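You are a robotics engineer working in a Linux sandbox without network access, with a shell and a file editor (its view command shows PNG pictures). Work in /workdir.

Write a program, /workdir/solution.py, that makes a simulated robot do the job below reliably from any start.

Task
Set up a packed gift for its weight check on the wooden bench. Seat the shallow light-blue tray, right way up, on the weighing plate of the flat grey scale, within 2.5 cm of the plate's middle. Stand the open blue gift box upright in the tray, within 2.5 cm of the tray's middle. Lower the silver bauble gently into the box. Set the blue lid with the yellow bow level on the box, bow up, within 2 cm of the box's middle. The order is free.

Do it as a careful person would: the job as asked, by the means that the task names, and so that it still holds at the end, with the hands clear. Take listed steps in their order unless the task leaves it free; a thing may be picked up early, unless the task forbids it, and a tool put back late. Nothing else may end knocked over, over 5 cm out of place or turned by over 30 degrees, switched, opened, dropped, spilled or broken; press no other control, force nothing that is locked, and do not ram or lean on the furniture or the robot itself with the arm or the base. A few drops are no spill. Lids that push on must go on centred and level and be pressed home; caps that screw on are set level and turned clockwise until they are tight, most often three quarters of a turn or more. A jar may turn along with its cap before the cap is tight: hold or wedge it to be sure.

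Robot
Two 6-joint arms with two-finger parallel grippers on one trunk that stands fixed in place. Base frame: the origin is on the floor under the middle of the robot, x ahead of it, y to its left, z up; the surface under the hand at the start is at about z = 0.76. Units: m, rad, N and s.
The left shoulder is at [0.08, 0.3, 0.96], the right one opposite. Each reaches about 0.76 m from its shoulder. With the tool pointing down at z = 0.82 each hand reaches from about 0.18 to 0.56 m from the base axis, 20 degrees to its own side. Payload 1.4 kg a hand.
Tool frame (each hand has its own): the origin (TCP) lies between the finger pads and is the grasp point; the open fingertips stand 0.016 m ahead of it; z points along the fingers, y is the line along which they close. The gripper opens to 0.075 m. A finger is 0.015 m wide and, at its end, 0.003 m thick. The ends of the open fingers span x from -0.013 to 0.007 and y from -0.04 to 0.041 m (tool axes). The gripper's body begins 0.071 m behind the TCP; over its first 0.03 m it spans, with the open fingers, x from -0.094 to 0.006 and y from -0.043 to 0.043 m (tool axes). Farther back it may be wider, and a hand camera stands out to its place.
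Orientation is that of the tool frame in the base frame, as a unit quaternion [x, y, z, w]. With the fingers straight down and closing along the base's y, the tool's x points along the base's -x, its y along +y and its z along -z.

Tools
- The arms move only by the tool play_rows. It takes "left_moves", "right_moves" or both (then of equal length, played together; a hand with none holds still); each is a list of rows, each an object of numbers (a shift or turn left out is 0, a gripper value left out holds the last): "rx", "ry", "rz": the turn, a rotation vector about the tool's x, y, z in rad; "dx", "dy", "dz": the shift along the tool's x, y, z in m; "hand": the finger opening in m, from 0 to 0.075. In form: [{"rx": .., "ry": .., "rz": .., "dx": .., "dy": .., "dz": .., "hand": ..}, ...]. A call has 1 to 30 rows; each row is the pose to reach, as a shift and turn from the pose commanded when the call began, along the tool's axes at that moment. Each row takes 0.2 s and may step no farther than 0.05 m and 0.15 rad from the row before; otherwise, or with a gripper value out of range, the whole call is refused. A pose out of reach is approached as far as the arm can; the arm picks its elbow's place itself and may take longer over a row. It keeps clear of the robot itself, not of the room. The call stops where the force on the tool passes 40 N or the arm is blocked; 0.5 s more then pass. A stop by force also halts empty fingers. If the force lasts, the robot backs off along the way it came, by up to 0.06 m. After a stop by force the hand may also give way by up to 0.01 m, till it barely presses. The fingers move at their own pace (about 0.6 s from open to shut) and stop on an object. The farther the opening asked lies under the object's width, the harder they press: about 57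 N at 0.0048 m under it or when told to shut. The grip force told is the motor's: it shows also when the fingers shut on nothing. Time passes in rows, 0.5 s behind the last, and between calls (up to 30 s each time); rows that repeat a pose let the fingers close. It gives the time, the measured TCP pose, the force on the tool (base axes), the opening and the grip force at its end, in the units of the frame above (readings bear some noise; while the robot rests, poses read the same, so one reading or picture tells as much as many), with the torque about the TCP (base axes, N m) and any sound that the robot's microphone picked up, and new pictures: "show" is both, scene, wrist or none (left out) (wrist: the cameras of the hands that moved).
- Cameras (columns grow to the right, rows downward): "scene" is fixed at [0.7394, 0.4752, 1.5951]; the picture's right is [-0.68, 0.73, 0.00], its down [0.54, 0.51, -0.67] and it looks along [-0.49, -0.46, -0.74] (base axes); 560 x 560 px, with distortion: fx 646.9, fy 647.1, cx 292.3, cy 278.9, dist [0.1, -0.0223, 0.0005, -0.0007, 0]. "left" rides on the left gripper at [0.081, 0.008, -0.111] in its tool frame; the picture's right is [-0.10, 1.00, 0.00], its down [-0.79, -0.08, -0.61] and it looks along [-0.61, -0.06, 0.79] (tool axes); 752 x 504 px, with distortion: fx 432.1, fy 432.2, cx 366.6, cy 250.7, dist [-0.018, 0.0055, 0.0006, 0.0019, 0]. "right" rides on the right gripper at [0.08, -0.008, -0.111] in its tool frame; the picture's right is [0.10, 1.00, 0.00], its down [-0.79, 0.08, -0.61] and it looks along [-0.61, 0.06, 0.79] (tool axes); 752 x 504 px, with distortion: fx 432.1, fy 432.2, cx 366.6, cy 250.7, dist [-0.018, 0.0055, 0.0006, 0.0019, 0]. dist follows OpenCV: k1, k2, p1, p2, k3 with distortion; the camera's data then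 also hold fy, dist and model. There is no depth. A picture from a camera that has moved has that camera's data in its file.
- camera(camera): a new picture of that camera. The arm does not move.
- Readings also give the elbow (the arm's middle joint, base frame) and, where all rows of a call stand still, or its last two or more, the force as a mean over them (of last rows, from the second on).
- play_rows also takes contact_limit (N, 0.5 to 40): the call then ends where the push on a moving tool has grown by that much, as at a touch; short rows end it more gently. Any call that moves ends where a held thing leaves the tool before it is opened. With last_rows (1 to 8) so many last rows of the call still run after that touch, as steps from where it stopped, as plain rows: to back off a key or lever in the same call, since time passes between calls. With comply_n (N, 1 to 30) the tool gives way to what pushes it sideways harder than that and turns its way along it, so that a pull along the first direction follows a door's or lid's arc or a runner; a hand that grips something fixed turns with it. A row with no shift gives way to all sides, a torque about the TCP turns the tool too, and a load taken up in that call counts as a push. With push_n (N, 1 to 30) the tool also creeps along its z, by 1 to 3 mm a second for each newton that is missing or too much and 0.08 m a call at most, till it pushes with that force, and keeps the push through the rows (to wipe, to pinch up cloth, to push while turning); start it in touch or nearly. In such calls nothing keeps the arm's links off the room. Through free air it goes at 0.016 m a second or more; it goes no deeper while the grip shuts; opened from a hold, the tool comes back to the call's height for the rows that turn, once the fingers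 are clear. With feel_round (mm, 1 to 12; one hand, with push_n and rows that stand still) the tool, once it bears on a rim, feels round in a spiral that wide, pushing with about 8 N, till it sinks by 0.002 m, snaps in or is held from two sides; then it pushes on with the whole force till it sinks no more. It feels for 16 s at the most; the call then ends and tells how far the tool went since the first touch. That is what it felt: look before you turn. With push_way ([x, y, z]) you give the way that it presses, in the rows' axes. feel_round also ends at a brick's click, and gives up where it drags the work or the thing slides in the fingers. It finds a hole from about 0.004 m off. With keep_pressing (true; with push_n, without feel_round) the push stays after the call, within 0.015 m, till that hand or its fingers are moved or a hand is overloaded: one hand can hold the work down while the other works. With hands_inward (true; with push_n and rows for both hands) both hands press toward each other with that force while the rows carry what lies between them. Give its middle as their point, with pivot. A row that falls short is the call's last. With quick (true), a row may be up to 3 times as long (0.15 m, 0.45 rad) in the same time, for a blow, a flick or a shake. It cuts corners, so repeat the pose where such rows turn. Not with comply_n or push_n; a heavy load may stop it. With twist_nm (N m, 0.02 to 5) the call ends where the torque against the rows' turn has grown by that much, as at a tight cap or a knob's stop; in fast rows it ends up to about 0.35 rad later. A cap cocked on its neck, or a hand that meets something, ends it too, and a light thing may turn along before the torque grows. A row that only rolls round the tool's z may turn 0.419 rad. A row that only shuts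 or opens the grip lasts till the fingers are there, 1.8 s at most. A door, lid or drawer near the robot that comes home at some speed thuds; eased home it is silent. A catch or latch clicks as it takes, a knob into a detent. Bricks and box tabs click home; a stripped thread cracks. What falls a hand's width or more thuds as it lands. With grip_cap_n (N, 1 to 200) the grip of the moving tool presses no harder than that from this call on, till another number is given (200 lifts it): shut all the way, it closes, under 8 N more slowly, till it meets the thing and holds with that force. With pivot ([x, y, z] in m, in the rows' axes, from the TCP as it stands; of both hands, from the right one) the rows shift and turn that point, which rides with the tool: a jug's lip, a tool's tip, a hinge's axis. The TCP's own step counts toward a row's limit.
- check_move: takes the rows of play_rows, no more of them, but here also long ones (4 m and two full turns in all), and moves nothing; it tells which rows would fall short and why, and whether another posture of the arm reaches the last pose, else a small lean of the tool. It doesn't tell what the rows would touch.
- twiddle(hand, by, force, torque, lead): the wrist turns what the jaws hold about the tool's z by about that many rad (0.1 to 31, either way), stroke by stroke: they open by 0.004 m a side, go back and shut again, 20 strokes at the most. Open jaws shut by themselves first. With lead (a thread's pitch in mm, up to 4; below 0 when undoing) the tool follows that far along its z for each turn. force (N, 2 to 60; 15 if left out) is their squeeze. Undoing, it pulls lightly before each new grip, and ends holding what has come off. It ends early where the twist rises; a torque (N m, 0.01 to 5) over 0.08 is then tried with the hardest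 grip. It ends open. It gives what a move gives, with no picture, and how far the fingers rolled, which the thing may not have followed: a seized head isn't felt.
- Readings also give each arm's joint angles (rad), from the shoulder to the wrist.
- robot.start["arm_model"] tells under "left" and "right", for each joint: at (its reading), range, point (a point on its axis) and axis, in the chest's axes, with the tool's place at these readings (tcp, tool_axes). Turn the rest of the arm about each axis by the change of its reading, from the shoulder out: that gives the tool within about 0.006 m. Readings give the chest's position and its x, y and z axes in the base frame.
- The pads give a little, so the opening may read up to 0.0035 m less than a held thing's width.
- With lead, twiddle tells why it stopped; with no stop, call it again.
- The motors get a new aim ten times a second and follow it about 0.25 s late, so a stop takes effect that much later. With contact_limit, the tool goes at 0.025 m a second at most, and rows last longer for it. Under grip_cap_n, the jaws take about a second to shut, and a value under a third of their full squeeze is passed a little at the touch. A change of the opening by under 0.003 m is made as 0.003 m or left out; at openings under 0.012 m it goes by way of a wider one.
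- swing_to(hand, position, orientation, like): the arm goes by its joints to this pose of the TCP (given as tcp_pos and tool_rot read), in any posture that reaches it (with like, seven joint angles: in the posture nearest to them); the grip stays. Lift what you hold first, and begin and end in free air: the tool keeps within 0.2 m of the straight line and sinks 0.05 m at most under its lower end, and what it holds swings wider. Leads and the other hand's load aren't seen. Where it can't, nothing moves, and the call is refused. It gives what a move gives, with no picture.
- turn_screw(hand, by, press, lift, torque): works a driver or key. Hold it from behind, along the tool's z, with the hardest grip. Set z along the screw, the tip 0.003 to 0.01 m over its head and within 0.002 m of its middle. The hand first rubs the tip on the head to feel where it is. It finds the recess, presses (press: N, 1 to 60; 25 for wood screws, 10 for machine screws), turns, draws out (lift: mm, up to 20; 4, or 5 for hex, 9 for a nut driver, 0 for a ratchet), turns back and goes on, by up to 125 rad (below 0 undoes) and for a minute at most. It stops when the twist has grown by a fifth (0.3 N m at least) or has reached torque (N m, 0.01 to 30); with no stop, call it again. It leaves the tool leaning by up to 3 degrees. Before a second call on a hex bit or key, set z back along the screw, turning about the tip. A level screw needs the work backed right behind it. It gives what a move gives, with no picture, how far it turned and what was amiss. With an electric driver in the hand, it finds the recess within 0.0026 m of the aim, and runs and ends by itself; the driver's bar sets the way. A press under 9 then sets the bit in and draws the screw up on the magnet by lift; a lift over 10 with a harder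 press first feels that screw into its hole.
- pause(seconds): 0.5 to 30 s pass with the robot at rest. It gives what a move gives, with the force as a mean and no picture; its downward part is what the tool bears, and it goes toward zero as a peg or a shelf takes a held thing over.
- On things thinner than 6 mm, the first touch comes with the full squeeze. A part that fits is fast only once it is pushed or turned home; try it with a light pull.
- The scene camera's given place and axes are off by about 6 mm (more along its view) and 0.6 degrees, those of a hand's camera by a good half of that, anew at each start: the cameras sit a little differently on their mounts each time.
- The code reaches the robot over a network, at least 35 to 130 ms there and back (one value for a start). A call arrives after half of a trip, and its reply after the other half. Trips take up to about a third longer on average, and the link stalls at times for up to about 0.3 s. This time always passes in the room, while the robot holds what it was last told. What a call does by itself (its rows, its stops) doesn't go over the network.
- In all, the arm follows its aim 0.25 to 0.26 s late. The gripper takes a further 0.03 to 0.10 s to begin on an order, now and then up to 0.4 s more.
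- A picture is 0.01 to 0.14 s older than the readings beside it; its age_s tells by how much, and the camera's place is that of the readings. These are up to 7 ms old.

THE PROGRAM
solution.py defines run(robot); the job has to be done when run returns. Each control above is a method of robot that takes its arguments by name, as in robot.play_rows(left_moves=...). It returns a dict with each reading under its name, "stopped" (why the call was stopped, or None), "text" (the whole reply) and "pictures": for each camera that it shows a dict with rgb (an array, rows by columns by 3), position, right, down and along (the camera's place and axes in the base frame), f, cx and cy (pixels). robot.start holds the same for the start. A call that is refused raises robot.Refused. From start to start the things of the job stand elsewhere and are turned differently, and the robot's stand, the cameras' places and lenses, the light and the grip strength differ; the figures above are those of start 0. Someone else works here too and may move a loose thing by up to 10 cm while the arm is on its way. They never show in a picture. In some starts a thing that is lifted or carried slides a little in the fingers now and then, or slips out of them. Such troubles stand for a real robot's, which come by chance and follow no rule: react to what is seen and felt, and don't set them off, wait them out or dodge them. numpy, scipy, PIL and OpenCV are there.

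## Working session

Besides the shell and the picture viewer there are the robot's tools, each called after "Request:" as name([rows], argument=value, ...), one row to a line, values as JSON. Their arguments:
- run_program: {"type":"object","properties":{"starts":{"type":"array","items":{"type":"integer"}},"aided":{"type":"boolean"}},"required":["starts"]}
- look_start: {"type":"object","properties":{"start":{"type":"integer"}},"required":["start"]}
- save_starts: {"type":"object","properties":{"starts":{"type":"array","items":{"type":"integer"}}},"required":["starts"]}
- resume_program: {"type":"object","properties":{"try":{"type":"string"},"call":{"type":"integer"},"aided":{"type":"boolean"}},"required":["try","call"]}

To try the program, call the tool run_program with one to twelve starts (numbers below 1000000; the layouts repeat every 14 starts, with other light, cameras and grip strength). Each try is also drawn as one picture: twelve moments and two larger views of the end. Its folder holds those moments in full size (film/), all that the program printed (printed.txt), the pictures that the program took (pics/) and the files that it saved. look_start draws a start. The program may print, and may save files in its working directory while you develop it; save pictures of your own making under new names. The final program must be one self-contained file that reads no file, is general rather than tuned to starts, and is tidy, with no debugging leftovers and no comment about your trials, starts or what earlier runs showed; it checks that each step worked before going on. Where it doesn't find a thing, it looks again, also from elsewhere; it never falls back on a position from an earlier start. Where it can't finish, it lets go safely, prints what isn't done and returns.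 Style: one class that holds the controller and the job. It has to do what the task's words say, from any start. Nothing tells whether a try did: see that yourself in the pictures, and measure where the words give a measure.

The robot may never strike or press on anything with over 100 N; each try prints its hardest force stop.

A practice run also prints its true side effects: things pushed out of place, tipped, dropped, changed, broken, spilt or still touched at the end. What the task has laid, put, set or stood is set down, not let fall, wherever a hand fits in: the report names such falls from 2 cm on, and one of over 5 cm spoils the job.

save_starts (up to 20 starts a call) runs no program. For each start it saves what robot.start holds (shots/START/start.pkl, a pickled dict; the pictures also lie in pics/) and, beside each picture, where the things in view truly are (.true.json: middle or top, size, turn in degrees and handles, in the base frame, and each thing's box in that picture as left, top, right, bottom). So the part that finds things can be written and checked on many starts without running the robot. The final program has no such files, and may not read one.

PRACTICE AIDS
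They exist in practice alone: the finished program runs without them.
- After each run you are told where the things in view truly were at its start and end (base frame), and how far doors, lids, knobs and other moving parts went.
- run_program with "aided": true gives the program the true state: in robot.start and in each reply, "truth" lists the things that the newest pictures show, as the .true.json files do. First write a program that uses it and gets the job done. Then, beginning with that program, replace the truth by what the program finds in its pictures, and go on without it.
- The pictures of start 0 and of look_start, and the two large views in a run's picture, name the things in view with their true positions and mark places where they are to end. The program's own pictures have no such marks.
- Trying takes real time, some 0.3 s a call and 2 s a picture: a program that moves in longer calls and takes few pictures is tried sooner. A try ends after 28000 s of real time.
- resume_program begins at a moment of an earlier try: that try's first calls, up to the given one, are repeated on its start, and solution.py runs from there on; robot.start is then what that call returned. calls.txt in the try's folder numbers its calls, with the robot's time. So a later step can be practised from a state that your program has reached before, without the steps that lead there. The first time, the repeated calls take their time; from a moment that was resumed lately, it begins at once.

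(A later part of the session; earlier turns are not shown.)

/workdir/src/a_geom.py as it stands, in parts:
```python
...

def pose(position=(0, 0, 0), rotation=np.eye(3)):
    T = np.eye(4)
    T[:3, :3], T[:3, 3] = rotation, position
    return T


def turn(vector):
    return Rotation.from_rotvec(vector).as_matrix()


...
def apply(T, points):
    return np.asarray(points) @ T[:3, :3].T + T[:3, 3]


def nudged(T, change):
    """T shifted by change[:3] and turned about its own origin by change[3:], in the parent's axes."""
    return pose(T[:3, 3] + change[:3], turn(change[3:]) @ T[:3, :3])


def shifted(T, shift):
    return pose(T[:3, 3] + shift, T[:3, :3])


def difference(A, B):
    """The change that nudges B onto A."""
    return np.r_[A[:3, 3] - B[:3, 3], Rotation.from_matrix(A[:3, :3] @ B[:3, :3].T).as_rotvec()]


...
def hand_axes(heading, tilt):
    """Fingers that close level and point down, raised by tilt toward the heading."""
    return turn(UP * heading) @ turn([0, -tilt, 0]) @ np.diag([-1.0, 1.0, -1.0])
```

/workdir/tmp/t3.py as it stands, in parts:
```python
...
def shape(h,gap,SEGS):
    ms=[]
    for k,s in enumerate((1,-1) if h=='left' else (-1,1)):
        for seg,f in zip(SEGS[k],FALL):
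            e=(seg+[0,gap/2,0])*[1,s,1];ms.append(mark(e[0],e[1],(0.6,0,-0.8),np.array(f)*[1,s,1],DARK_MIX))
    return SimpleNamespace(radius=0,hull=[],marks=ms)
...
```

```bash
cd /workdir; cat src/c_vision.py; cat devlib.py
```

```text
# ---------------------------------------------------------------- pictures

WOOD_COLOUR = np.array([1.17, 1.0, 0.77], np.float32)


def ramp(values, start, end):
    return np.clip((values - start) / (end - start), 0, 1)


def make_view(picture):
    """A picture with its colours balanced on the bench's wood, and maps of what each pixel may be."""
    rgb = picture["rgb"].astype(np.float32)
    soft = cv2.GaussianBlur(rgb, (0, 0), 1.0) + 2
    sample = soft[::4, ::4].reshape(-1, 3)
    sample = sample[sample[:, 1] > 0.45 * np.percentile(sample[:, 1], 90)]
    warmth, lime = np.log(sample[:, 0] / sample[:, 2]), np.log(sample[:, 1] ** 2 / sample[:, 0] / sample[:, 2]) / 2
    warm = np.percentile(warmth[lime < 0.2], 90)
    gain = WOOD_COLOUR / np.median(sample[np.abs(warmth - warm + 0.03) < 0.09], axis=0)
    red, light, blue = np.log(soft * gain).transpose(2, 0, 1)
    cool, lime = blue - red, light - (red + blue) / 2
    deep = ramp(cool - 0.5 * light, 0.42, 0.58) * ramp(cool, 0.2, 0.3)
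    yellow = ramp(lime, 0.17, 0.25) * ramp(cool, -0.5, -0.65)
    wood = ramp(cool, -0.22, -0.32) * (1 - yellow) * ramp(light, -1.0, -0.8)
    neutral = ramp(cool, -0.3, -0.2) * ramp(cool, 0.2, 0.12)
    lit = ramp(light, -0.7, -0.5)
    colours = dict(blue=deep, yellow=yellow, wood=wood, pale=ramp(cool, 0.08, 0.18) * (1 - deep) * lit, grey=neutral * lit,
                   liner=neutral * ramp(light, -1.2, -0.9), shiny=neutral * ramp(light, -0.9, -0.6),
                   button=neutral * ramp(light, -0.25, -0.5), green=neutral * lit * ramp(lime, 0.02, 0.06))
    return SimpleNamespace(
        mixes=[rgb * gain @ mix for mix in MIXES], colours=colours, covered=np.zeros_like(light), rgb=picture["rgb"],
        size=np.array(rgb.shape[1::-1]), focal=np.array([picture["f"], picture["fy"]]),
        centre=np.array([picture["cx"], picture["cy"]]), dist=np.array(picture["dist"]))


def camera_pose(picture):
    axes = np.array([picture["right"], picture["down"], picture["along"]]).T
    return pose(picture["position"], Rotation.from_matrix(axes).as_matrix())


def project(view, points):
    """Pixels of points given in the camera's frame, and which of them are in the picture."""
    depth = points[..., 2]
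    x, y = (points[..., i] / np.maximum(depth, 1e-3) for i in (0, 1))
    r2 = np.minimum(x * x + y * y, 3.0)
    k1, k2, p1, p2, k3 = view.dist
    radial = 1 + r2 * (k1 + r2 * (k2 + r2 * k3))
    u = (x * radial + 2 * p1 * x * y + p2 * (r2 + 2 * x * x)) * view.focal[0] + view.centre[0]
    v = (y * radial + p1 * (r2 + 2 * y * y) + 2 * p2 * x * y) * view.focal[1] + view.centre[1]
    seen = (depth > 0.02) & (r2 < 2.0) & (u > 5) & (v > 5) & (u < view.size[0] - 6) & (v < view.size[1] - 6)
    return np.stack([u, v], -1), seen


def cover(view, solids):
    """Marks the pixels that these convex solids (corners in the camera's frame) hide."""
    for corners in solids:
        if corners[:, 2].min() > 0.01:
            cv2.fillConvexPoly(view.covered, cv2.convexHull(project(view, corners)[0].round().astype(np.int32)), 1.0)


def read_map(image, pixels):
    flat = np.clip(pixels, -10, 4000).reshape(-1, pixels.shape[-2], 2).astype(np.float32)
    return cv2.remap(image, flat, None, cv2.INTER_LINEAR, borderMode=cv2.BORDER_REPLICATE).reshape(pixels.shape[:-1])


def entry_along(block, points):
    """Where the rays from the camera to these points enter a block, as a share of the way; inf if they miss it."""
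    T, low, high = block
    eye = inverse(T)[:3, 3]
    rays = points @ T[:3, :3]
    rays[np.abs(rays) < 1e-9] = 1e-9
    a, b = (low - eye) / rays, (high - eye) / rays
    enter, leave = np.minimum(a, b).max(-1), np.maximum(a, b).min(-1)
    return np.where((enter < leave) & (leave > 0), enter, np.inf)


def hidden(name, others, points, outline=False):
    """Which points of a thing the others hide; with `outline`, also those in front of a thing of the same colour."""
    result = np.zeros(points.shape[:-1], bool)
    for other, T in others.items():
        block = block_of(other, T)
        if other == "tray":
            block = (T, block[1], block[2] - UP * 0.002)
        alike = SHAPES[other].colour == SHAPES[name].colour
        result |= entry_along(block, points) < np.where(alike & np.asarray(outline), 1e9, 1.0)
    return result


def colour_match(view, name, rotations, positions, others):
    """For many poses (camera frame), how well the picture's colours fit: near 1 for a whole match, below 0 for bare bench."""
    shape = SHAPES[name]
    colours, places, normals, weights = shape.spots
    if shape.radius:
        facing = -positions / np.linalg.norm(positions, axis=1, keepdims=True)
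        across = np.cross(rotations[:, :, 2], facing)
        across /= np.linalg.norm(across, axis=1, keepdims=True) + 1e-9
        rotations = np.stack([across, np.cross(facing, across), facing], 2)
    points = (rotations @ places.T).transpose(0, 2, 1) + positions[:, None]
    facing = np.sum((rotations @ normals.T).transpose(0, 2, 1) * points, 2) / np.linalg.norm(points, axis=2)
    weights = weights * np.where(colours == "beside", facing < 0, ramp(facing, -0.05, -0.3))
    pixels, seen = project(view, points)
    seen &= (read_map(view.covered, pixels) < 0.5) & ~hidden(name, others, points, True)
    wood, own = read_map(view.colours["wood"], pixels), read_map(view.colours[shape.colour], pixels)
    merit = 0.5 * wood - own
    for colour in set(colours) - {"beside"}:
        spots = colours == colour
        found = read_map(view.colours[colour], pixels[:, spots])
        other = np.maximum(read_map(view.colours["blue"], pixels[:, spots]), read_map(view.colours["pale"], pixels[:, spots]))
        merit[:, spots] = found - (1 - found) * np.maximum(wood[:, spots], 0.6 * other)
    return np.sum(merit * weights * seen, 1) / np.sum(weights * np.where(colours == "beside", 0.5, 1.0), 1)


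def climb_colours(view, name, guess, spread, others, rounds=5, count=250):
    """The pose near the guess (camera frame, covariance `spread`) whose colours fit best, and how well they do."""
    rng = np.random.default_rng(0)
    root = np.linalg.cholesky(spread)
    middle, width = np.zeros(6), np.eye(6) * 1.3
    for _ in range(rounds):
        draws = np.vstack([middle, middle + rng.standard_normal((count, 6)) @ width.T])
        changes = draws @ root.T
        match = colour_match(view, name, turn(changes[:, 3:]) @ guess[:3, :3], guess[:3, 3] + changes[:, :3], others)
        order = np.argsort(0.003 * np.sum(draws ** 2, 1) - match)
        best = draws[order[:count // 12]]
        middle, width = best.mean(0), np.linalg.cholesky(np.cov(best.T) + 0.1 * width @ width.T)
    return nudged(guess, changes[order[0]]), match[order[0]]


def edge_points(view, shape, T, spacing=5.0):
    """Points along the edges of a shape at T (camera frame): place, edge direction, falling side, mix, edge number.

    The edges of the outline have even numbers, the marks odd ones."""
    eye = inverse(T)[:3, 3]
    if shape.radius:
        radius, distance = shape.radius, np.linalg.norm(eye)
        if distance < 1.5 * radius:
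            return None
        toward = eye / distance
        across = np.cross(toward, [0.3, 0.5, 0.8])
        across /= np.linalg.norm(across)
        count = int(np.clip(2 * radius / distance * view.focal[0], 36, 120))
        angles = np.arange(count)[:, None] * 2 * np.pi / count
        out = np.cos(angles) * across + np.sin(angles) * np.cross(toward, across)
        places = toward * radius ** 2 / distance + out * radius * np.sqrt(1 - (radius / distance) ** 2)
        return places, np.cross(toward, out), out, np.full(count, shape.mix), np.arange(count) * 6 // count * 2
    edges = [(*m.ends, m.falling, m.mix, 2 * i + 1) for i, m in enumerate(shape.marks)
             if m.normal @ (eye - m.ends[0]) > 0.12 * np.linalg.norm(eye - m.ends[0])]
    if len(shape.hull):
        corners = apply(T, shape.hull)
        if corners[:, 2].min() < 0.01:
            return None
        ring = shape.hull[ConvexHull(corners[:, :2] / corners[:, 2:]).vertices]
        edges += [(a, b, a - shape.hull.mean(0), shape.mix, 2 * i) for i, (a, b) in enumerate(zip(ring, np.roll(ring, -1, 0)))]
    parts = []
    for start, end, falling, mix, number in edges:
        ends = apply(T, [start, end])
        length = np.linalg.norm(np.diff(ends[:, :2] / ends[:, 2:], axis=0)) * view.focal[0]
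        count = int(min((length - 3) / spacing, 60))
        if count > 0:
            share = (2.5 + (np.arange(count)[:, None] + 0.5) / count * (length - 5)) / length
            along = (end - start) / np.linalg.norm(end - start)
            parts.append((start + share * (end - start), np.tile(along, (count, 1)), np.tile(falling, (count, 1)),
                          np.full(count, mix), np.full(count, number)))
    return [np.concatenate(column) for column in zip(*parts)] if parts else None


def measure_edges(view, shape, T, unseen, reach):
    """Seeks the shape's edges within `reach` pixels of where T puts them."""
    found = edge_points(view, shape, T)
    if found is None:
        return None
    places, along, falling, mix, number = found
    points = apply(T, places)
    pixels, seen = project(view, points)
    tangent = project(view, apply(T, places + 1e-4 * along))[0] - pixels
    tangent /= np.linalg.norm(tangent, axis=1, keepdims=True) + 1e-12
    normal = tangent[:, ::-1] * [1, -1]
    normal *= np.sign(np.sum(normal * (project(view, apply(T, places + 1e-3 * falling))[0] - pixels), 1))[:, None]
    keep = seen & ~unseen(points, number % 2 == 0)
    if keep.sum() < 6:
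        return None
    places, pixels, tangent, normal, mix, number = (a[keep] for a in (places, pixels, tangent, normal, mix, number))
    steps = np.arange(-reach - 3, reach + 3.01, 0.5)
    lines = pixels[:, None] + steps[:, None] * normal[:, None]

    def fall_of(m, rows):
        profile = sum(read_map(view.mixes[m], lines[rows] + s * tangent[rows, None]) for s in (-1.5, 0, 1.5)) / 3
        return -np.gradient(cv2.GaussianBlur(profile, (9, 1), 1.4), 0.5, axis=1)

    fall = np.zeros(lines.shape[:2])
    for m in np.unique(mix):
        rows = mix == m
        fall[rows] = np.hypot(fall_of(COOL_MIX, rows), fall_of(DARK_MIX, rows)) if m == ANY_MIX else fall_of(m, rows)
    fall /= LEAST_FALL[mix, None]
    blocked = cv2.dilate(read_map(view.covered, lines), np.ones((1, 9))) > 0.5
    peak = (fall > 1) & (fall >= np.roll(fall, 1, 1)) & (fall > np.roll(fall, -1, 1)) & (np.abs(steps) <= reach) & ~blocked
    merit = peak * np.sqrt(np.maximum(fall, 0)) * np.exp(-0.5 * (steps / reach) ** 2)
    best = np.clip(merit.argmax(1), 1, len(steps) - 2)
    before, at, after = (fall[np.arange(len(best)), best + i] for i in (-1, 0, 1))
    hit = merit.max(1) > 0
    offset = np.where(hit, steps[best] + 0.25 * (before - after) / np.minimum(before - 2 * at + after, -1e-6), 0)
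    free = hit | ~blocked[:, len(steps) // 2]
    return SimpleNamespace(places=places[free], normal=normal[free], number=number[free], hit=hit[free],
                           target=(pixels + offset[:, None] * normal)[free], total=len(keep))


def edge_errors(view, edges, T):
    """How far (pixels) the found edges lie from the shape's at T, and how a nudge of T moves the shape's."""
    points = apply(T, edges.places)
    error = np.sum((edges.target - project(view, points)[0]) * edges.normal, 1)
    pull = edges.normal * view.focal / points[:, 2:]
    pull = np.c_[pull, -np.sum(pull * points[:, :2], 1) / points[:, 2]]
    return error, np.c_[pull, np.cross(points - T[:3, 3], pull)]


def fit_edges(view, shape, start, guess, spread, unseen, reaches):
    """Refines a pose (camera frame) on the picture's edges, held toward the guess, whose covariance is `spread`."""
    T, stiffness = start, np.linalg.inv(spread)
    for reach in reaches:
        edges = measure_edges(view, shape, T, unseen, reach)
        if edges is None or edges.hit.sum() < 6:
            return None
        # Points on one edge err together, so a long edge counts as a few points only.
        trust = edges.hit / (0.5 ** 2 + 0.2 ** 2 * np.bincount(edges.number, edges.hit)[edges.number])
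        for tolerance in np.maximum(reach * np.array([1.0, 0.5, 0.3, 0.2]), 1.0):
            error, slope = edge_errors(view, edges, T)
            weight = trust / (1 + (error / tolerance) ** 2) ** 2
            T = nudged(T, np.linalg.solve(slope.T @ (weight[:, None] * slope) + stiffness,
                                          slope.T @ (weight * error) + stiffness @ difference(guess, T)))
    error, slope = edge_errors(view, edges, T)
    root = np.sqrt(weight)
    return SimpleNamespace(pose=T, slope=root[:, None] * slope, error=root * error, edges=edges,
                           good=edges.hit & (np.abs(error) < 1.3))


def fit_thing(view, name, start, guess, spread, others, reaches=(10, 6, 4, 3)):
    """An edge fit of a thing, with the count of edge points for it and against it."""
    shape = SHAPES[name]
    fit = fit_edges(view, shape, start, guess, spread, lambda points, outline: hidden(name, others, points, outline), reaches)
    if fit is None:
        return None
    edges = fit.edges
    pixels = project(view, apply(fit.pose, edges.places))[0]
    missed = ~fit.good & (edges.number % 2 == 0)
    if not shape.radius:
        inside, outside = pixels - 3.5 * edges.normal, pixels + 3.5 * edges.normal
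        wrong = read_map(view.colours["wood"], inside) > 0.5
        if shape.colour != "grey":
            wrong |= read_map(view.colours[shape.colour], outside) > 0.5
        missed &= wrong
    fit.count, fit.against = int(fit.good.sum()), int(missed.sum())
    fit.share = fit.count / edges.total
    fit.match = colour_match(view, name, fit.pose[None, :3, :3], fit.pose[None, :3, 3], others)[0]
    return fit


def seek_thing(view, name, camera, places, spread, others):
    """Edge fits of a thing at the best of many places (base frame) where it may stand upright."""
    shape = SHAPES[name]
    back = inverse(camera)
    pixels, seen = project(view, apply(back, places + UP * shape.height * (not shape.radius)))
    likely = view.colours["liner" if name == "box" else shape.colour] + (name == "lid") * view.colours["yellow"]
    places = places[seen & (read_map(cv2.blur(likely, (15, 15)), pixels[None])[0] > 0.25)] if seen.any() else places[:0]
    if not len(places):
        return []
    yaws = np.arange(0, max(shape.symmetry, 0.1), np.pi / 12)
    match = np.array([colour_match(view, name, np.tile(back[:3, :3] @ turn(UP * yaw), (len(places), 1, 1)),
                                   apply(back, places), others) for yaw in yaws])
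    fits = []
    for _ in range(3):
        i, j = np.unravel_index(match.argmax(), match.shape)
        if match[i, j] < 0.2:
            break
        guess = back @ flat_pose(*places[j], yaws[i])
        start, _ = climb_colours(view, name, guess, spread(places[j]), others)
        fits.append(fit_thing(view, name, start, guess, spread(places[j]), others))
        near = np.linalg.norm(places - places[j], axis=1) < 0.6 * shape.half.min()
        match[np.ix_(np.abs(wrapped(yaws - yaws[i], max(shape.symmetry, 0.1))) < 0.7, near)] = -1
    return [fit for fit in fits if fit is not None]

import numpy as np, pickle
from scipy.spatial.transform import Rotation as Ro
np.set_printoptions(precision=4,suppress=True,linewidth=200)
def tool(az,tilt,roll=0):
    az,tilt,roll=np.radians([az,tilt,roll])
    return Ro.from_euler('z',az).as_matrix()@Ro.from_euler('y',-tilt).as_matrix()@np.diag([-1.,1,-1])@Ro.from_euler('z',roll).as_matrix()
class Dev:
    def __init__(s,robot):
        s.f=open('dev.txt','w',buffering=1);s.r=robot;s.last=dict(robot.start);s.log=[('start',robot.start)]
        s.cmd={h:s.pose(h) for h in ('left','right')}
    def pose(s,h):
        return np.array(s.last[h+'_tcp_pos']),Ro.from_quat(s.last[h+'_tool_rot']).as_matrix()
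    def call(s,name,tag='',**k):
        o=getattr(s.r,name)(**k);s.last.update(o);s.log.append((tag,o));return o
    def go(s,h,p,R=None,hand=None,step=0.03,hold=1,tag='',**k):
        p0,R0=s.cmd[h];p=np.array(p,float)
        if R is None:R=R0
        d=R0.T@(p-p0);w=Ro.from_matrix(R0.T@R).as_rotvec()
        n=int(max(1,np.ceil(np.linalg.norm(d)/step),np.ceil(np.linalg.norm(w)/0.12)))
        rows=[]
        for i in list(range(1,n+1))+[n]*hold:
            r=dict(zip(('dx','dy','dz','rx','ry','rz'),map(float,np.r_[d,w]*i/n)))
            if hand is not None:r['hand']=hand
            rows.append(r)
        o=s.call('play_rows',tag,**{h+'_moves':rows},**k)
        s.cmd[h]=(p,R)
        pm,Rm=s.pose(h)
        s.log[-1]=(tag,dict(o,cmd=(h,p,R)))
        print(file=s.f,*(tag,h,'t',o['time_s'],'cmd',p,'err mm',(pm-p)*1000,'deg',np.degrees(Ro.from_matrix(Rm@R.T).as_rotvec()).round(2),'F',o[h+'_force'],'gap',o[h+'_finger_gap'],o[h+'_grip_force'],o['stopped']))
        if o['stopped']: s.cmd[h]=(pm,Rm)
        return o
    def save(s):
        pickle.dump(s.log,open('log.pkl','wb'))
```

```bash
cd /workdir; cat tmp/vdev.py tmp/kin.py tmp/t6.py tmp/t9.py tmp/mos.py
```

```text
import sys,pickle,json,numpy as np,cv2
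sys.path.insert(0,'/workdir/tmp')
from mos import mosaic
np.set_printoptions(precision=2,suppress=True,linewidth=200)
for f in ('a_geom','b_shapes','c_vision'):exec(open(f'/workdir/src/{f}.py').read())
NAMES={'weighing tray':'tray','gift box':'box','box lid':'lid','parcel scale':'scale','round bauble':'bauble'}
def truth_poses(truth):
    out={}
    for t in truth:
        if t['name'] in NAMES and 'centre' in t:
            n=NAMES[t['name']];c=t['centre']
            out[n]=flat_pose(c[0],c[1],t['foot_top_z'][0]+(0.03 if n=='bauble' else 0),np.radians(t['yaw']))
    return out
def cam_pose(p):
    R=np.array([p['right'],p['down'],p['along']]).T;u,_,v=np.linalg.svd(R)
    return pose(p['position'],u@v)
def draw_fit(im,view,fit,sc=1):
    e=fit.edges
    for t,h,r in zip(e.target,e.hit,fit.raw):
        cv2.circle(im,tuple(((t+0.5)*sc*16-8).astype(int)),20,(0,255,0) if h and abs(r)<1.5 else (0,0,255) if h else (255,0,255),-1,cv2.LINE_AA,4)
def tool_pose(o,h):return pose(o[h+'_tcp_pos'],Rotation.from_quat(o[h+'_tool_rot']).as_matrix())
def block(n,T):
    s=SHAPES[n];k=0.75 if n=='bauble' else 1
    return (T,np.r_[-np.array(s.half)*k,-0.022 if n=='bauble' else 0],np.r_[np.array(s.half)*k,0.022 if n=='bauble' else s.height])
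def draw_fit(im,view,fit,sc=1):
    for t,h,g in zip(fit.edges.target,fit.edges.hit,fit.good):
        cv2.circle(im,tuple(((t+0.5)*sc*16-8).astype(int)),20,(0,255,0) if g else (0,0,255) if h else (255,0,255),-1,cv2.LINE_AA,4)
def lever(d):
    L=np.eye(6);L[:3,3:]=np.cross(d,np.eye(3));return L
import numpy as np, pickle
from scipy.spatial.transform import Rotation as Ro
from scipy.optimize import least_squares
s=pickle.load(open('/workdir/shots/0/start.pkl','rb'))
class Arm:
    def __init__(s,m,chest):
        s.at=np.array(m['at']);s.rg=np.array(m['range']);s.p=np.array(m['point'])+chest;s.a=np.array(m['axis'])
        s.tcp=np.array(m['tcp'])+chest;s.R=np.array(m['tool_axes']).T
        s.idx=[0,1,3,4,5,6]
    def fk(s,q):
        R=np.eye(3);t=np.zeros(3)
        for i in s.idx:
            r=Ro.from_rotvec(s.a[i]/np.linalg.norm(s.a[i])*(q[i]-s.at[i])).as_matrix()
            t=t+R@(s.p[i]-r@s.p[i]);R=R@r
        return R@s.tcp+t,R@s.R
    def ik(s,p,R,q0=None):
        q=s.at.copy() if q0 is None else q0.copy()
        def f(x):
            q[s.idx]=x;a,b=s.fk(q)
            return np.r_[a-p,0.2*Ro.from_matrix(b@R.T).as_rotvec()]
        r=least_squares(f,q[s.idx],bounds=(s.rg[s.idx,0],s.rg[s.idx,1]))
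        q[s.idx]=r.x
        return q,np.linalg.norm(r.fun)
def tool(az,tilt,roll=0):
    return Ro.from_euler('z',az).as_matrix()@Ro.from_euler('y',-tilt).as_matrix()@np.diag([-1.,1,-1])@Ro.from_euler('z',roll).as_matrix()
L=Arm(s['arm_model']['left'],np.array(s['chest position']));Rr=Arm(s['arm_model']['right'],np.array(s['chest position']))
if __name__=='__main__':
    for z in (0.77,0.82,0.87,0.92,1.0,1.1):
        out=[]
        for tilt in (-30,-15,0,10,20,30,40,50,60):
            ok=[r for r in np.arange(0.1,0.8,0.01) if L.ik(np.array([0.06+r,0.3,z]),tool(0,np.radians(tilt)))[1]<1e-3]
            out.append('%d:%.2f-%.2f'%(tilt,min(ok),max(ok)) if ok else '%d:-'%tilt)
        print(z,' '.join(out))
exec(open('/workdir/tmp/vdev.py').read())
runs=pickle.load(open('tmp/calib2.pkl','rb'))
IDX=[0,1,3,4,5,6]
def chain(m,q):
    T=np.eye(4);P=[];A=[]
    for i in IDX:
        p=np.array(m['point'][i])+[0,0,0.96];a=np.array(m['axis'][i]);a=a/np.linalg.norm(a)
        P.append(apply(T,p));A.append(T[:3,:3]@a);r=turn(a*(q[i]-m['at'][i]));T=T@pose(p-r@p,r)
    return T@pose(np.array(m['tcp'])+[0,0,0.96],np.array(m['tool_axes']).T),np.array(P),np.array(A)
for r in runs:
  for h in ('left','right'):
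    ps=[p for p in r['pics'] if p['h']==h and p['cnt']>150];rows=[];Y=[];Ws=[]
    for p in ps:
        Tt=p['C']@r['M'][h];d=difference(Tt,p['tool']);Tf,P,A=chain(r['model'][h],p['q'])
        J=np.c_[np.cross(A,p['tool'][:3,3]-P),A].T
        cm=[(P[1]+P[2])/2,(P[2]+P[3])/2,P[4],(P[5]*2+Tf[:3,3])/3];ms=[1.3,1.0,0.5,0.8]
        tau=np.array([sum(m*9.8*np.cross(c-P[j],-UP)@A[j] for c,m,k in zip(cm,ms,(1,2,3,5)) if k>=j) for j in range(6)])
        R=p['tool'][:3,:3]
        rows.append((J,tau,np.kron(np.eye(2),R),p['q'][IDX]));Y.append(d)
        if '-v' in sys.argv:print(h,(d[:3]*1000).round(1),np.degrees(d[3:]).round(2),'joint',np.degrees(np.linalg.solve(J,d)).round(2),'fk',difference(Tf,p['tool'])[:3]*1000)
    Y=np.array(Y);W=np.array([1e3]*3+[400]*3)
    print(h,len(ps),'raw',(Y[:,:3]*1000).mean(0),Y[:,:3].std(0)*1000)
    for name,f,pr in [('offs',lambda J,t,R,q:np.c_[J,R],[0.05]*6+[0.001]*3+[0.005]*3),
                      ('tool only',lambda J,t,R,q:R,[0.01]*3+[0.1]*3),
                      ('offs+tool+base',lambda J,t,R,q:np.c_[J,R,np.eye(6)],[0.03]*6+[0.01]*3+[0.05]*3+[0.005]*3+[0.02]*3),
                      ('offs+sag',lambda J,t,R,q:np.c_[J,R,(J*t)[:,1:4]],[0.05]*6+[0.001]*3+[0.005]*3+[0.01]*3),
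                      ('offs+sag+gain',lambda J,t,R,q:np.c_[J,R,(J*t)[:,1:4],J*(q-np.array(r['model'][h]['at'])[IDX])],[0.05]*6+[0.001]*3+[0.005]*3+[0.01]*3+[0.02]*6)]:
        A=np.array([f(*x) for x in rows]);pr=np.array(pr)
        x=np.linalg.lstsq(np.r_[(A*W[:,None]).reshape(-1,len(pr)),np.diag(1/pr)],np.r_[(Y*W).ravel(),0*pr],rcond=None)[0]
        e=Y-A@x;print('   ',name,'res mm',e[:,:3].std(0)*1000,'deg',np.degrees(e[:,3:].std(0)),(x*1000).round(0) if name in('offs+sag',) else '')
exec(open('/workdir/tmp/vdev.py').read())
rows=[];t0=time.time();ims=[]
for i in range(60):
    s=pickle.load(open(f'shots/{i}/start.pkl','rb'));TP=truth_poses(sum((json.load(open(f'shots/{i%14}/pics/000_{c}.true.json'))['things'] for c in('scene','left','right')),[]))
    p=s['pictures']['scene'];v=make_view(p);C=cam_pose(p);K=np.kron(np.eye(2),C[:3,:3].T)
    for n in SHAPES:
        st=0.01 if n=='bauble' else 0.02
        pl=np.array([[x,y,0.76+SHAPES[n].radius] for x in np.arange(0.15,0.86,st) for y in np.arange(-0.55,0.56,st)])
        def spread(x):
            L=lever(x-C[:3,3]);return K@(np.diag([0.012,0.012,3e-4,1e-3,1e-3,0.15])**2+L@np.diag([0.006]*3+[0.01]*3)**2@L.T)@K.T
        for k,f in enumerate(seek_thing(v,n,C,pl,spread,{})):
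            T=C@f.pose;d=T[:3,3]-TP[n][:3,3];dy=np.degrees(wrapped(yaw_of(T)-yaw_of(TP[n]),SHAPES[n].symmetry or 1e-3))
            rows.append((n,i,k,np.linalg.norm(d)<0.04 and abs(dy)<5,np.linalg.norm(d)<0.06,f.count,f.against,f.share,f.match))
print(time.time()-t0)
pickle.dump(rows,open('tmp/rows.pkl','wb'))
for n in SHAPES:
    R=[r for r in rows if r[0]==n];ok=[r for r in R if r[3]];bad=[r for r in R if not r[3]]
    print(n,'found',len({r[1] for r in ok}),'missing',sorted(set(range(60))-{r[1] for r in ok}))
    for nm,L in(('true',ok),('false far',[r for r in bad if not r[4]]),('false near',[r for r in bad if r[4]])):
        if L:print('  ',nm,len(L),'count/against/share/match',np.percentile([r[5:] for r in L],[0,10,50,90,100],axis=0).T.round(2).tolist())
import sys,cv2,numpy as np
def mosaic(files,out,cols=3,w=560):
    ims=[]
    for f in files:
        im=cv2.imread(f) if isinstance(f,str) else f
        h=int(w*504/752)
        sc=min(w/im.shape[1],h/im.shape[0])
        im=cv2.resize(im,None,fx=sc,fy=sc,interpolation=cv2.INTER_AREA)
        c=np.zeros((h,w,3),np.uint8);c[:im.shape[0],:im.shape[1]]=im[:h,:w]
        if isinstance(f,str):cv2.putText(c,f.split('/')[-1][:-4],(5,18),0,0.55,(0,0,255),2)
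        ims.append(c)
    while len(ims)%cols:ims.append(ims[0]*0)
    cv2.imwrite(out,np.vstack([np.hstack(ims[i:i+cols]) for i in range(0,len(ims),cols)]))
if __name__=='__main__':
    mosaic(sys.argv[3:],'/workdir/tmp/a.png',int(sys.argv[1]),int(sys.argv[2]))
```

View /workdir/start0/pics/000_scene.png

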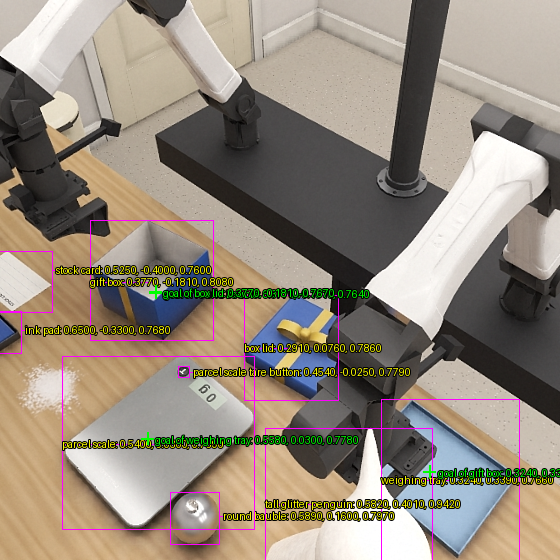

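```bash
cd /workdir; cat explore3.py; python3 - <<'E'
import json,pickle
for i in range(14):
    th={}
    for c in ('scene','left','right'):
        for t in json.load(open(f'shots/{i}/pics/000_{c}.true.json'))['things']:
            th[t['name']]=t
    s=pickle.load(open(f'shots/{i}/start.pkl','rb'))
    print(i,' '.join('%s(%.2f,%.2f,%d)'%(n.split()[-1],*th[n]['centre'][:2],th[n]['yaw']) for n in ('weighing tray','gift box','box lid','parcel scale','round bauble') if n in th),s['left_tcp_pos'],s['right_tcp_pos'])
print(json.dumps(th,indent=0).replace('\n','')[:3500])
E
```

```text
def run(robot):
    d=Dev(robot)
    d.go('left',[0.35,0.3,0.96],tool(0,10),tag='x')
    d.go('right',[0.4,-0.25,0.98],tool(0,20),hand=0.0,tag='x')
    p=np.array([0.6,-0.05,0.92]);R=tool(0,48)
    d.go('right',p+[0,0,0.04],R,tag='x')
    d.go('right',p,R,tag='s')
    for ax in (2,0,1):
        for s in (-1,-1,-1,1,1,1,1,1,1,1,-1,-1,-1,-1):
            p=p+np.eye(3)[ax]*0.002*s
            d.go('right',p,R,tag='s%d'%ax,hold=0)
    for i in range(3):d.call('pause','pause',seconds=2.0)
    d.save()Traceback (most recent call last):
  File "<stdin>", line 8, in <module>
  File "<stdin>", line 8, in <genexpr>
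KeyError: 'centre'
```

```bash
cd /workdir; python3 - <<'E'
import json,pickle
for i in range(14):
    th={}
    for j in range(i,60,14):
      for c in ('scene','left','right'):
        for t in json.load(open(f'shots/{j}/pics/000_{c}.true.json'))['things']:
            if 'centre' in t: th[t['name']]=t
    s=pickle.load(open(f'shots/{i}/start.pkl','rb'))
    print(i,' '.join('%s(%.2f,%.2f,%d)'%(n.split()[-1],*th[n]['centre'][:2],th[n]['yaw']) for n in ('weighing tray','gift box','box lid','parcel scale','round bauble') if n in th),s['left_tcp_pos'],s['right_tcp_pos'])
for k,v in th.items():print(v)
print(s['arm_model'])
E
```

```text
0 tray(0.32,0.34,-90) box(0.38,-0.18,-80) lid(0.29,0.08,-81) scale(0.54,0.03,-90) bauble(0.59,0.16,177) [0.3976, 0.2999, 0.8854] [0.398, -0.3, 0.8846]
1 tray(0.43,0.38,-90) box(0.39,-0.21,-9) lid(0.36,0.08,-130) scale(0.59,0.03,-90) bauble(0.61,0.20,-94) [0.3989, 0.3, 0.8849] [0.397, -0.3025, 0.8846]
2 tray(0.39,0.27,-90) box(0.40,-0.26,16) lid(0.28,-0.02,79) scale(0.54,-0.02,-90) bauble(0.57,0.14,-27) [0.3067, 0.298, 0.8841] [0.3966, -0.2996, 0.8843]
3 tray(0.33,0.24,-90) box(0.45,-0.26,80) lid(0.38,-0.01,-82) scale(0.59,-0.02,-90) bauble(0.63,0.17,3) [0.3963, 0.2976, 0.885] [0.399, -0.2998, 0.8843]
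4 tray(0.50,0.29,-90) box(0.56,-0.22,19) lid(0.42,0.09,-3) scale(0.64,-0.02,-90) bauble(0.71,0.16,55) [0.3939, 0.3026, 0.8908] [0.3974, -0.3024, 0.8843]
5 tray(0.38,0.21,-90) box(0.51,-0.21,80) lid(0.42,0.03,173) scale(0.64,0.03,-90) bauble(0.66,0.18,105) [0.3975, 0.3009, 0.8856] [0.3975, -0.3031, 0.8846]
6 tray(0.35,0.27,-90) box(0.44,-0.26,-68) lid(0.37,-0.07,-168) scale(0.59,0.03,-90) bauble(0.53,0.16,-180) [0.3975, 0.2983, 0.8864] [0.3997, -0.3029, 0.8853]
7 tray(0.36,0.23,-90) box(0.54,-0.22,-7) lid(0.35,0.03,-21) scale(0.59,0.03,-90) bauble(0.70,0.17,9) [0.3942, 0.3004, 0.8908] [0.3991, -0.3031, 0.885]
8 tray(0.32,0.30,-90) box(0.46,-0.18,168) lid(0.28,0.03,-93) scale(0.54,0.03,-90) bauble(0.61,0.19,55) [0.3964, 0.302, 0.8856] [0.3975, -0.301, 0.8845]
9 tray(0.47,0.36,-90) box(0.47,-0.25,158) lid(0.39,-0.00,26) scale(0.64,0.03,-90) bauble(0.70,0.20,162) [0.324, 0.5404, 0.8873] [0.3944, -0.2999, 0.8847]
10 tray(0.44,0.24,-90) box(0.55,-0.28,-106) lid(0.41,-0.04,67) scale(0.64,-0.02,-90) bauble(0.71,0.17,94) [0.3994, 0.3012, 0.8846] [0.3943, -0.2994, 0.8846]
11 tray(0.27,0.18,-90) box(0.61,-0.20,-71) lid(0.31,-0.05,146) scale(0.54,-0.02,-90) bauble(0.60,0.14,-92) [0.3082, 0.2989, 0.8851] [0.3994, -0.3, 0.8848]
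12 tray(0.31,0.21,-90) box(0.47,-0.21,95) lid(0.29,-0.10,-85) scale(0.54,-0.02,-90) bauble(0.61,0.15,-23) [0.303, 0.2991, 0.8909] [0.3985, -0.3032, 0.8851]
13 tray(0.35,0.28,-90) box(0.48,-0.21,138) lid(0.37,0.03,-7) scale(0.59,0.03,-90) bauble(0.71,0.20,-41) [0.3974, 0.3016, 0.8853] [0.3968, -0.3028, 0.8846]
{'name': 'weighing tray', 'centre': [0.351, 0.275, 0.766], 'size': [0.17, 0.14, 0.012], 'yaw': -90.0, 'tilt': 0, 'foot_top_z': [0.76, 0.772]}
{'name': 'gift box', 'centre': [0.484, -0.208, 0.808], 'size': [0.131, 0.131, 0.097], 'yaw': 138.0, 'tilt': 0, 'foot_top_z': [0.76, 0.857], 'box': [353, 102, 704, 421]}
{'name': 'round bauble', 'centre': [0.709, 0.199, 0.797], 'size': [0.06, 0.06, 0.075], 'yaw': -41.0, 'tilt': 0, 'foot_top_z': [0.76, 0.835]}
{'name': 'box lid', 'centre': [0.371, 0.034, 0.786], 'size': [0.139, 0.139, 0.052], 'yaw': -7.0, 'tilt': 0, 'foot_top_z': [0.76, 0.812]}
{'name': 'stock card', 'centre': [0.575, -0.4, 0.76], 'size': [0.127, 0.076, 0.001], 'yaw': -87.0, 'tilt': 0, 'foot_top_z': [0.76, 0.761], 'box': [125, 271, 304, 341]}
{'name': 'tall glitter penguin', 'centre': [0.632, 0.401, 0.942], 'size': [0.242, 0.149, 0.364], 'yaw': -98.0, 'tilt': 0, 'foot_top_z': [0.76, 1.124]}
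{'name': 'ink pad', 'centre': [0.7, -0.33, 0.768], 'size': [0.11, 0.144, 0.016], 'yaw': -90.0, 'tilt': 0, 'foot_top_z': [0.76, 0.776], 'box': [243, 352, 371, 445]}
{'name': 'parcel scale tare button', 'centre': [0.504, -0.025, 0.779], 'handles': [[0.504, -0.025, 0.781]], 'moves': 'slides', 'axis': [0.0, 0.0, -1.0], 'now': -0.0, 'shut_open': [0.0, 0.002], 'box': [723, 281, 754, 300]}
{'name': 'parcel scale', 'centre': [0.59, 0.03, 0.769], 'size': [0.17, 0.22, 0.018], 'yaw': -90.0, 'tilt': 0, 'foot_top_z': [0.76, 0.778], 'box': [639, 259, 756, 433]}
{'name': 'small glitter penguin', 'centre': [0.391, 0.68, 0.886], 'size': [0.15, 0.131, 0.252], 'yaw': -90.0, 'tilt': 0, 'foot_top_z': [0.76, 1.012]}
{'left': {'at': [-0.00401, 0.46618, 0.0, 1.627, 1.04615, 1.57202, -0.00489], 'range': [[-2.58309, 3.01942], [-1.53589, 2.05949], [0.0, 0.0], [0.03491, 3.05433], [-1.53589, 1.53589], [0.03491, 3.10669], [-2.05949, 2.05949]], 'point': [[0.06, 0.3, -0.0409], [0.08, 0.3001, 0.0], [0.08, 0.3001, 0.0], [0.1987, 0.3005, 0.2358], [0.4409, 0.3015, 0.1656], [0.4806, 0.3017, 0.0917], [0.4412, 0.3015, 0.0563]], 'axis': [[0.0, 0.0, -1.0], [-0.0039, 1.0, 0.0], [0.0, 0.0, 0.0], [-0.0039, 1.0, 0.0], [-0.0039, 1.0, 0.0], [1.0, 0.0039, 0.0023], [-0.0023, -0.0013, 1.0]], 'slides': [False, False, False, False, False, False, False], 'tcp': [0.3975, 0.3017, -0.0748], 'tool_axes': [[-1.0, 0.0009, -0.0023], [0.0009, 1.0, 0.0013], [0.0023, 0.0013, -1.0]]}, 'right': {'at': [-0.00419, 0.46705, 0.0, 1.62839, 1.04685, 1.5769, -0.00541], 'range': [[-2.58309, 3.01942], [-1.53589, 2.05949], [0.0, 0.0], [0.03491, 3.05433], [-1.53589, 1.53589], [0.03491, 3.10669], [-2.05949, 2.05949]], 'point': [[0.06, -0.3, -0.0409], [0.08, -0.3001, 0.0], [0.08, -0.3001, 0.0], [0.1989, -0.3006, 0.2357], [0.441, -0.3016, 0.1649],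 [0.4804, -0.3018, 0.0909], [0.4409, -0.3018, 0.0556]], 'axis': [[0.0, 0.0, 1.0], [0.0042, 1.0, 0.0], [0.0, 0.0, 0.0], [0.0042, 1.0, 0.0], [0.0042, 1.0, 0.0], [-1.0, 0.0042, 0.0008], [-0.0008, -0.006, -1.0]], 'slides': [False, False, False, False, False, False, False], 'tcp': [0.3968, -0.3027, -0.0753], 'tool_axes': [[-1.0, -0.0012, 0.0009], [-0.0012, 1.0, -0.006], [-0.0008, -0.006, -1.0]]}}
```

```bash
cd /workdir; python3 - <<'E'
import re
s=open('src/a_geom.py').read()
s=s.replace('''def pose(position=(0, 0, 0), rotation=np.eye(3)):
    T = np.eye(4)
    T[:3, :3], T[:3, 3] = rotation, position
    return T
''','''def pose(position=(0, 0, 0), rotation=np.eye(3)):
    T = np.zeros(np.broadcast_shapes(np.shape(position)[:-1], np.shape(rotation)[:-2]) + (4, 4))
    T[..., :3, :3], T[..., :3, 3], T[..., 3, 3] = rotation, position, 1
    return T
''')
s=s.replace('''    return np.asarray(points) @ T[:3, :3].T + T[:3, 3]
''','''    return np.asarray(points) @ T[:3, :3].T + T[:3, 3]


def apply_each(poses, points):
    return points @ poses[:, :3, :3].swapaxes(1, 2) + poses[:, None, :3, 3]
''')
s=s.replace('''    return pose(T[:3, 3] + change[:3], turn(change[3:]) @ T[:3, :3])''','''    return pose(T[..., :3, 3] + change[..., :3], turn(change[..., 3:]) @ T[..., :3, :3])''')
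s=s.replace('''    return pose(T[:3, 3] + shift, T[:3, :3])''','''    return pose(T[..., :3, 3] + shift, T[..., :3, :3])''')
s=s.replace('''    return np.r_[A[:3, 3] - B[:3, 3], Rotation.from_matrix(A[:3, :3] @ B[:3, :3].T).as_rotvec()]
''','''    rotation = Rotation.from_matrix(A[..., :3, :3] @ B[..., :3, :3].swapaxes(-1, -2))
    return np.concatenate([A[..., :3, 3] - B[..., :3, 3], rotation.as_rotvec()], -1)


def apart(A, B, size=0.1):
    """How far the points of a thing of this size lie from each other at two poses, roughly."""
    return np.linalg.norm(difference(A, B) * np.repeat([1, size], 3), axis=-1)


def lever(offset):
    """Turns a nudge of a frame into the nudge of a point that rides at this offset from it."""
    matrix = np.eye(6)
    matrix[:3, 3:] = np.cross(offset, np.eye(3))
    return matrix


def in_axes_of(T):
    """Turns a nudge in the axes of T into one in its parent's axes."""
    return np.kron(np.eye(2), T[:3, :3])
''')
s+='''
# ---------------------------------------------------------------- arms

HANDS = ("left", "right")
DRIVEN = [0, 1, 3, 4, 5, 6]
JOINT_FRICTION = np.array([0.004, 0.012, 0.01, 0.007, 0.005, 0.0045])


def make_arm(model, chest):
    axes = np.array(model["axis"])[DRIVEN]
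    return SimpleNamespace(
        points=apply(chest, model["point"])[DRIVEN], axes=axes / np.linalg.norm(axes, axis=1, keepdims=True) @ chest[:3, :3].T,
        at=np.array(model["at"])[DRIVEN], limits=np.array(model["range"])[DRIVEN].T,
        tool=chest @ pose(model["tcp"], Rotation.from_matrix(np.transpose(model["tool_axes"])).as_matrix()))


def arm_chain(arm, joints):
    """The tool's pose, its Jacobian and the joints' places, for one or many sets of joint angles."""
    T, points, axes = pose(np.zeros(joints.shape[:-1] + (3,))), [], []
    for point, axis, angle in zip(arm.points, arm.axes, (joints - arm.at).T):
        points.append(T[..., :3, :3] @ point + T[..., :3, 3])
        axes.append(T[..., :3, :3] @ axis)
        rotation = turn(np.multiply.outer(angle, axis))
        T = T @ pose(point - rotation @ point, rotation)
    T, points, axes = T @ arm.tool, np.stack(points, -2), np.stack(axes, -2)
    return T, np.concatenate([np.cross(axes, T[..., None, :3, 3] - points), axes], -1).swapaxes(-1, -2), points


def arm_solve(arm, goals, start, rounds=25):
    """Joint angles that bring the tool to one or many poses, and how far each falls short."""
    joints, weight = np.broadcast_to(start, goals.shape[:-2] + (6,)), np.repeat([1, 0.2], 3)
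    for _ in range(rounds):
        T, jacobian, _ = arm_chain(arm, joints)
        error, slope = difference(goals, T) * weight, jacobian * weight[:, None]
        short = np.linalg.norm(error, axis=-1)
        if short.max() < 1e-5:
            break
        back = slope.swapaxes(-1, -2)
        step = np.linalg.solve(back @ slope + (1e-5 + 0.02 * short[..., None, None]) * np.eye(6), back @ error[..., None])[..., 0]
        joints = np.clip(joints + step / np.maximum(np.abs(step).max(-1, keepdims=True) / 0.4, 1), *arm.limits)
    return joints, short

'''
open('src/a_geom.py','w').write(s)
E
cat > tmp/t10.py <<'E'
exec(open('/workdir/tmp/vdev.py').read())
s=pickle.load(open('shots/0/start.pkl','rb'))
print([k for k in s],s['chest axes'])
arm=make_arm(s['arm_model']['left'],pose(s['chest position'],np.array(s['chest axes']).T))
for z,tilt in ((0.83,45),(0.83,20),(0.98,10)):
    G=np.array([pose((0.06+r,0.3,z),hand_axes(0,np.radians(tilt))) for r in np.arange(0.16,0.72,0.04)])
    t=time.time();q,sh=arm_solve(arm,G,arm.at);print(time.time()-t)
    print(np.c_[np.arange(0.16,0.72,0.04),q,sh*1000,np.linalg.svd(arm_chain(arm,q)[1]*np.repeat([1,.2],3)[:,None])[1][:,-1]*10])
print(arm.limits)
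t=time.time();print(arm_solve(arm,G[3],arm.at),time.time()-t)
E
python3 tmp/t10.py
```

```text
['stopped', 'text', 'time_s', 'left_tcp_pos', 'left_tool_rot', 'left_force', 'left_wrist_torque', 'left_finger_gap', 'left_grip_force', 'left_joint angles', 'left_elbow', 'right_tcp_pos', 'right_tool_rot', 'right_force', 'right_wrist_torque', 'right_finger_gap', 'right_grip_force', 'right_joint angles', 'right_elbow', 'chest position', 'chest axes', 'pictures', 'arm_model'] [[1.0, 0.0, 0.0], [0.0, 1.0, 0.0], [0.0, 0.0, 1.0]]
0.005852937698364258
[[ 0.16 -0.   -1.26  3.05  0.51  1.57 -0.   26.18  0.38]
 [ 0.2  -0.   -0.74  3.05  0.04  1.57 -0.    5.95  0.56]
 [ 0.24 -0.   -0.4   2.96 -0.21  1.57 -0.    0.    0.71]
 [ 0.28 -0.   -0.17  2.83 -0.3   1.57 -0.    0.    0.77]
 [ 0.32 -0.   -0.    2.69 -0.33  1.57 -0.    0.    0.8 ]
 [ 0.36 -0.    0.14  2.53 -0.31  1.57 -0.    0.    0.82]
 [ 0.4  -0.    0.26  2.37 -0.27  1.57 -0.    0.    0.83]
 [ 0.44 -0.    0.38  2.19 -0.22  1.57 -0.    0.    0.83]
 [ 0.48 -0.    0.5   2.   -0.15  1.57 -0.    0.    0.8 ]
 [ 0.52 -0.    0.62  1.79 -0.06  1.57 -0.    0.    0.77]
 [ 0.56 -0.    0.75  1.56  0.04  1.57 -0.    0.    0.7 ]
 [ 0.6  -0.    0.9   1.29  0.17  1.57 -0.    0.    0.61]
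 [ 0.64 -0.    1.09  0.92  0.34  1.57 -0.    0.    0.43]
 [ 0.68 -0.    1.49  0.14  0.71  1.57 -0.    7.3   0.07]]
0.005477428436279297
[[ 0.16 -0.   -0.47  2.8   0.47  1.57 -0.    0.    0.71]
 [ 0.2  -0.   -0.26  2.68  0.37  1.57 -0.    0.    0.87]
 [ 0.24 -0.   -0.08  2.54  0.33  1.57 -0.    0.    1.01]
 [ 0.28 -0.    0.07  2.39  0.33  1.57 -0.    0.    0.96]
 [ 0.32 -0.    0.21  2.23  0.36  1.57 -0.    0.    0.91]
 [ 0.36 -0.    0.34  2.05  0.4   1.57 -0.    0.    0.86]
 [ 0.4  -0.    0.47  1.86  0.47  1.57 -0.    0.    0.8 ]
 [ 0.44 -0.    0.61  1.64  0.55  1.57 -0.    0.    0.73]
 [ 0.48 -0.    0.75  1.39  0.65  1.57 -0.    0.    0.63]
 [ 0.52 -0.    0.93  1.07  0.79  1.57 -0.    0.    0.49]
 [ 0.56 -0.    1.22  0.52  1.06  1.57 -0.    0.    0.18]
 [ 0.6  -0.    1.28  0.42  1.02  1.57 -0.   23.59  0.12]
 [ 0.64 -0.    1.29  0.43  0.91  1.57 -0.   48.99  0.13]
 [ 0.68 -0.    1.31  0.43  0.8   1.57 -0.   74.15  0.13]]
0.005494117736816406
[[  0.16  -0.    -0.43   2.14   1.25   1.57  -0.     0.     0.86]
 [  0.2   -0.    -0.27   2.04   1.19   1.57  -0.     0.     1.01]
 [  0.24  -0.    -0.12   1.92   1.16   1.57  -0.     0.     1.03]
 [  0.28  -0.     0.04   1.77   1.16   1.57  -0.     0.     0.94]
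 [  0.32  -0.     0.19   1.6    1.18   1.57  -0.     0.     0.84]
 [  0.36  -0.     0.35   1.4    1.22   1.57  -0.     0.     0.73]
 [  0.4   -0.     0.52   1.15   1.3    1.57  -0.     0.     0.59]
 [  0.44  -0.     0.75   0.78   1.44   1.57  -0.     0.     0.37]
 [  0.48  -0.     1.02   0.27   1.54   1.57  -0.    31.47   0.02]
 [  0.52  -0.     0.97   0.43   1.46   1.57  -0.    47.03   0.13]
 [  0.56  -0.     0.99   0.43   1.35   1.57  -0.    58.92   0.13]
 [  0.6   -0.     1.02   0.43   1.24   1.57  -0.    82.06   0.13]
 [  0.64  -0.     1.04   0.43   1.12   1.57  -0.   104.84   0.13]
 [  0.68  -0.     1.07   0.43   1.01   1.57   0.   127.89   0.13]]
[[-2.58 -1.54  0.03 -1.54  0.03 -2.06]
 [ 3.02  2.06  3.05  1.54  3.11  2.06]]
(array([-0.  ,  0.04,  1.77,  1.16,  1.57, -0.  ]), np.float64(3.6467354668161525e-06)) 0.0007562637329101562
```

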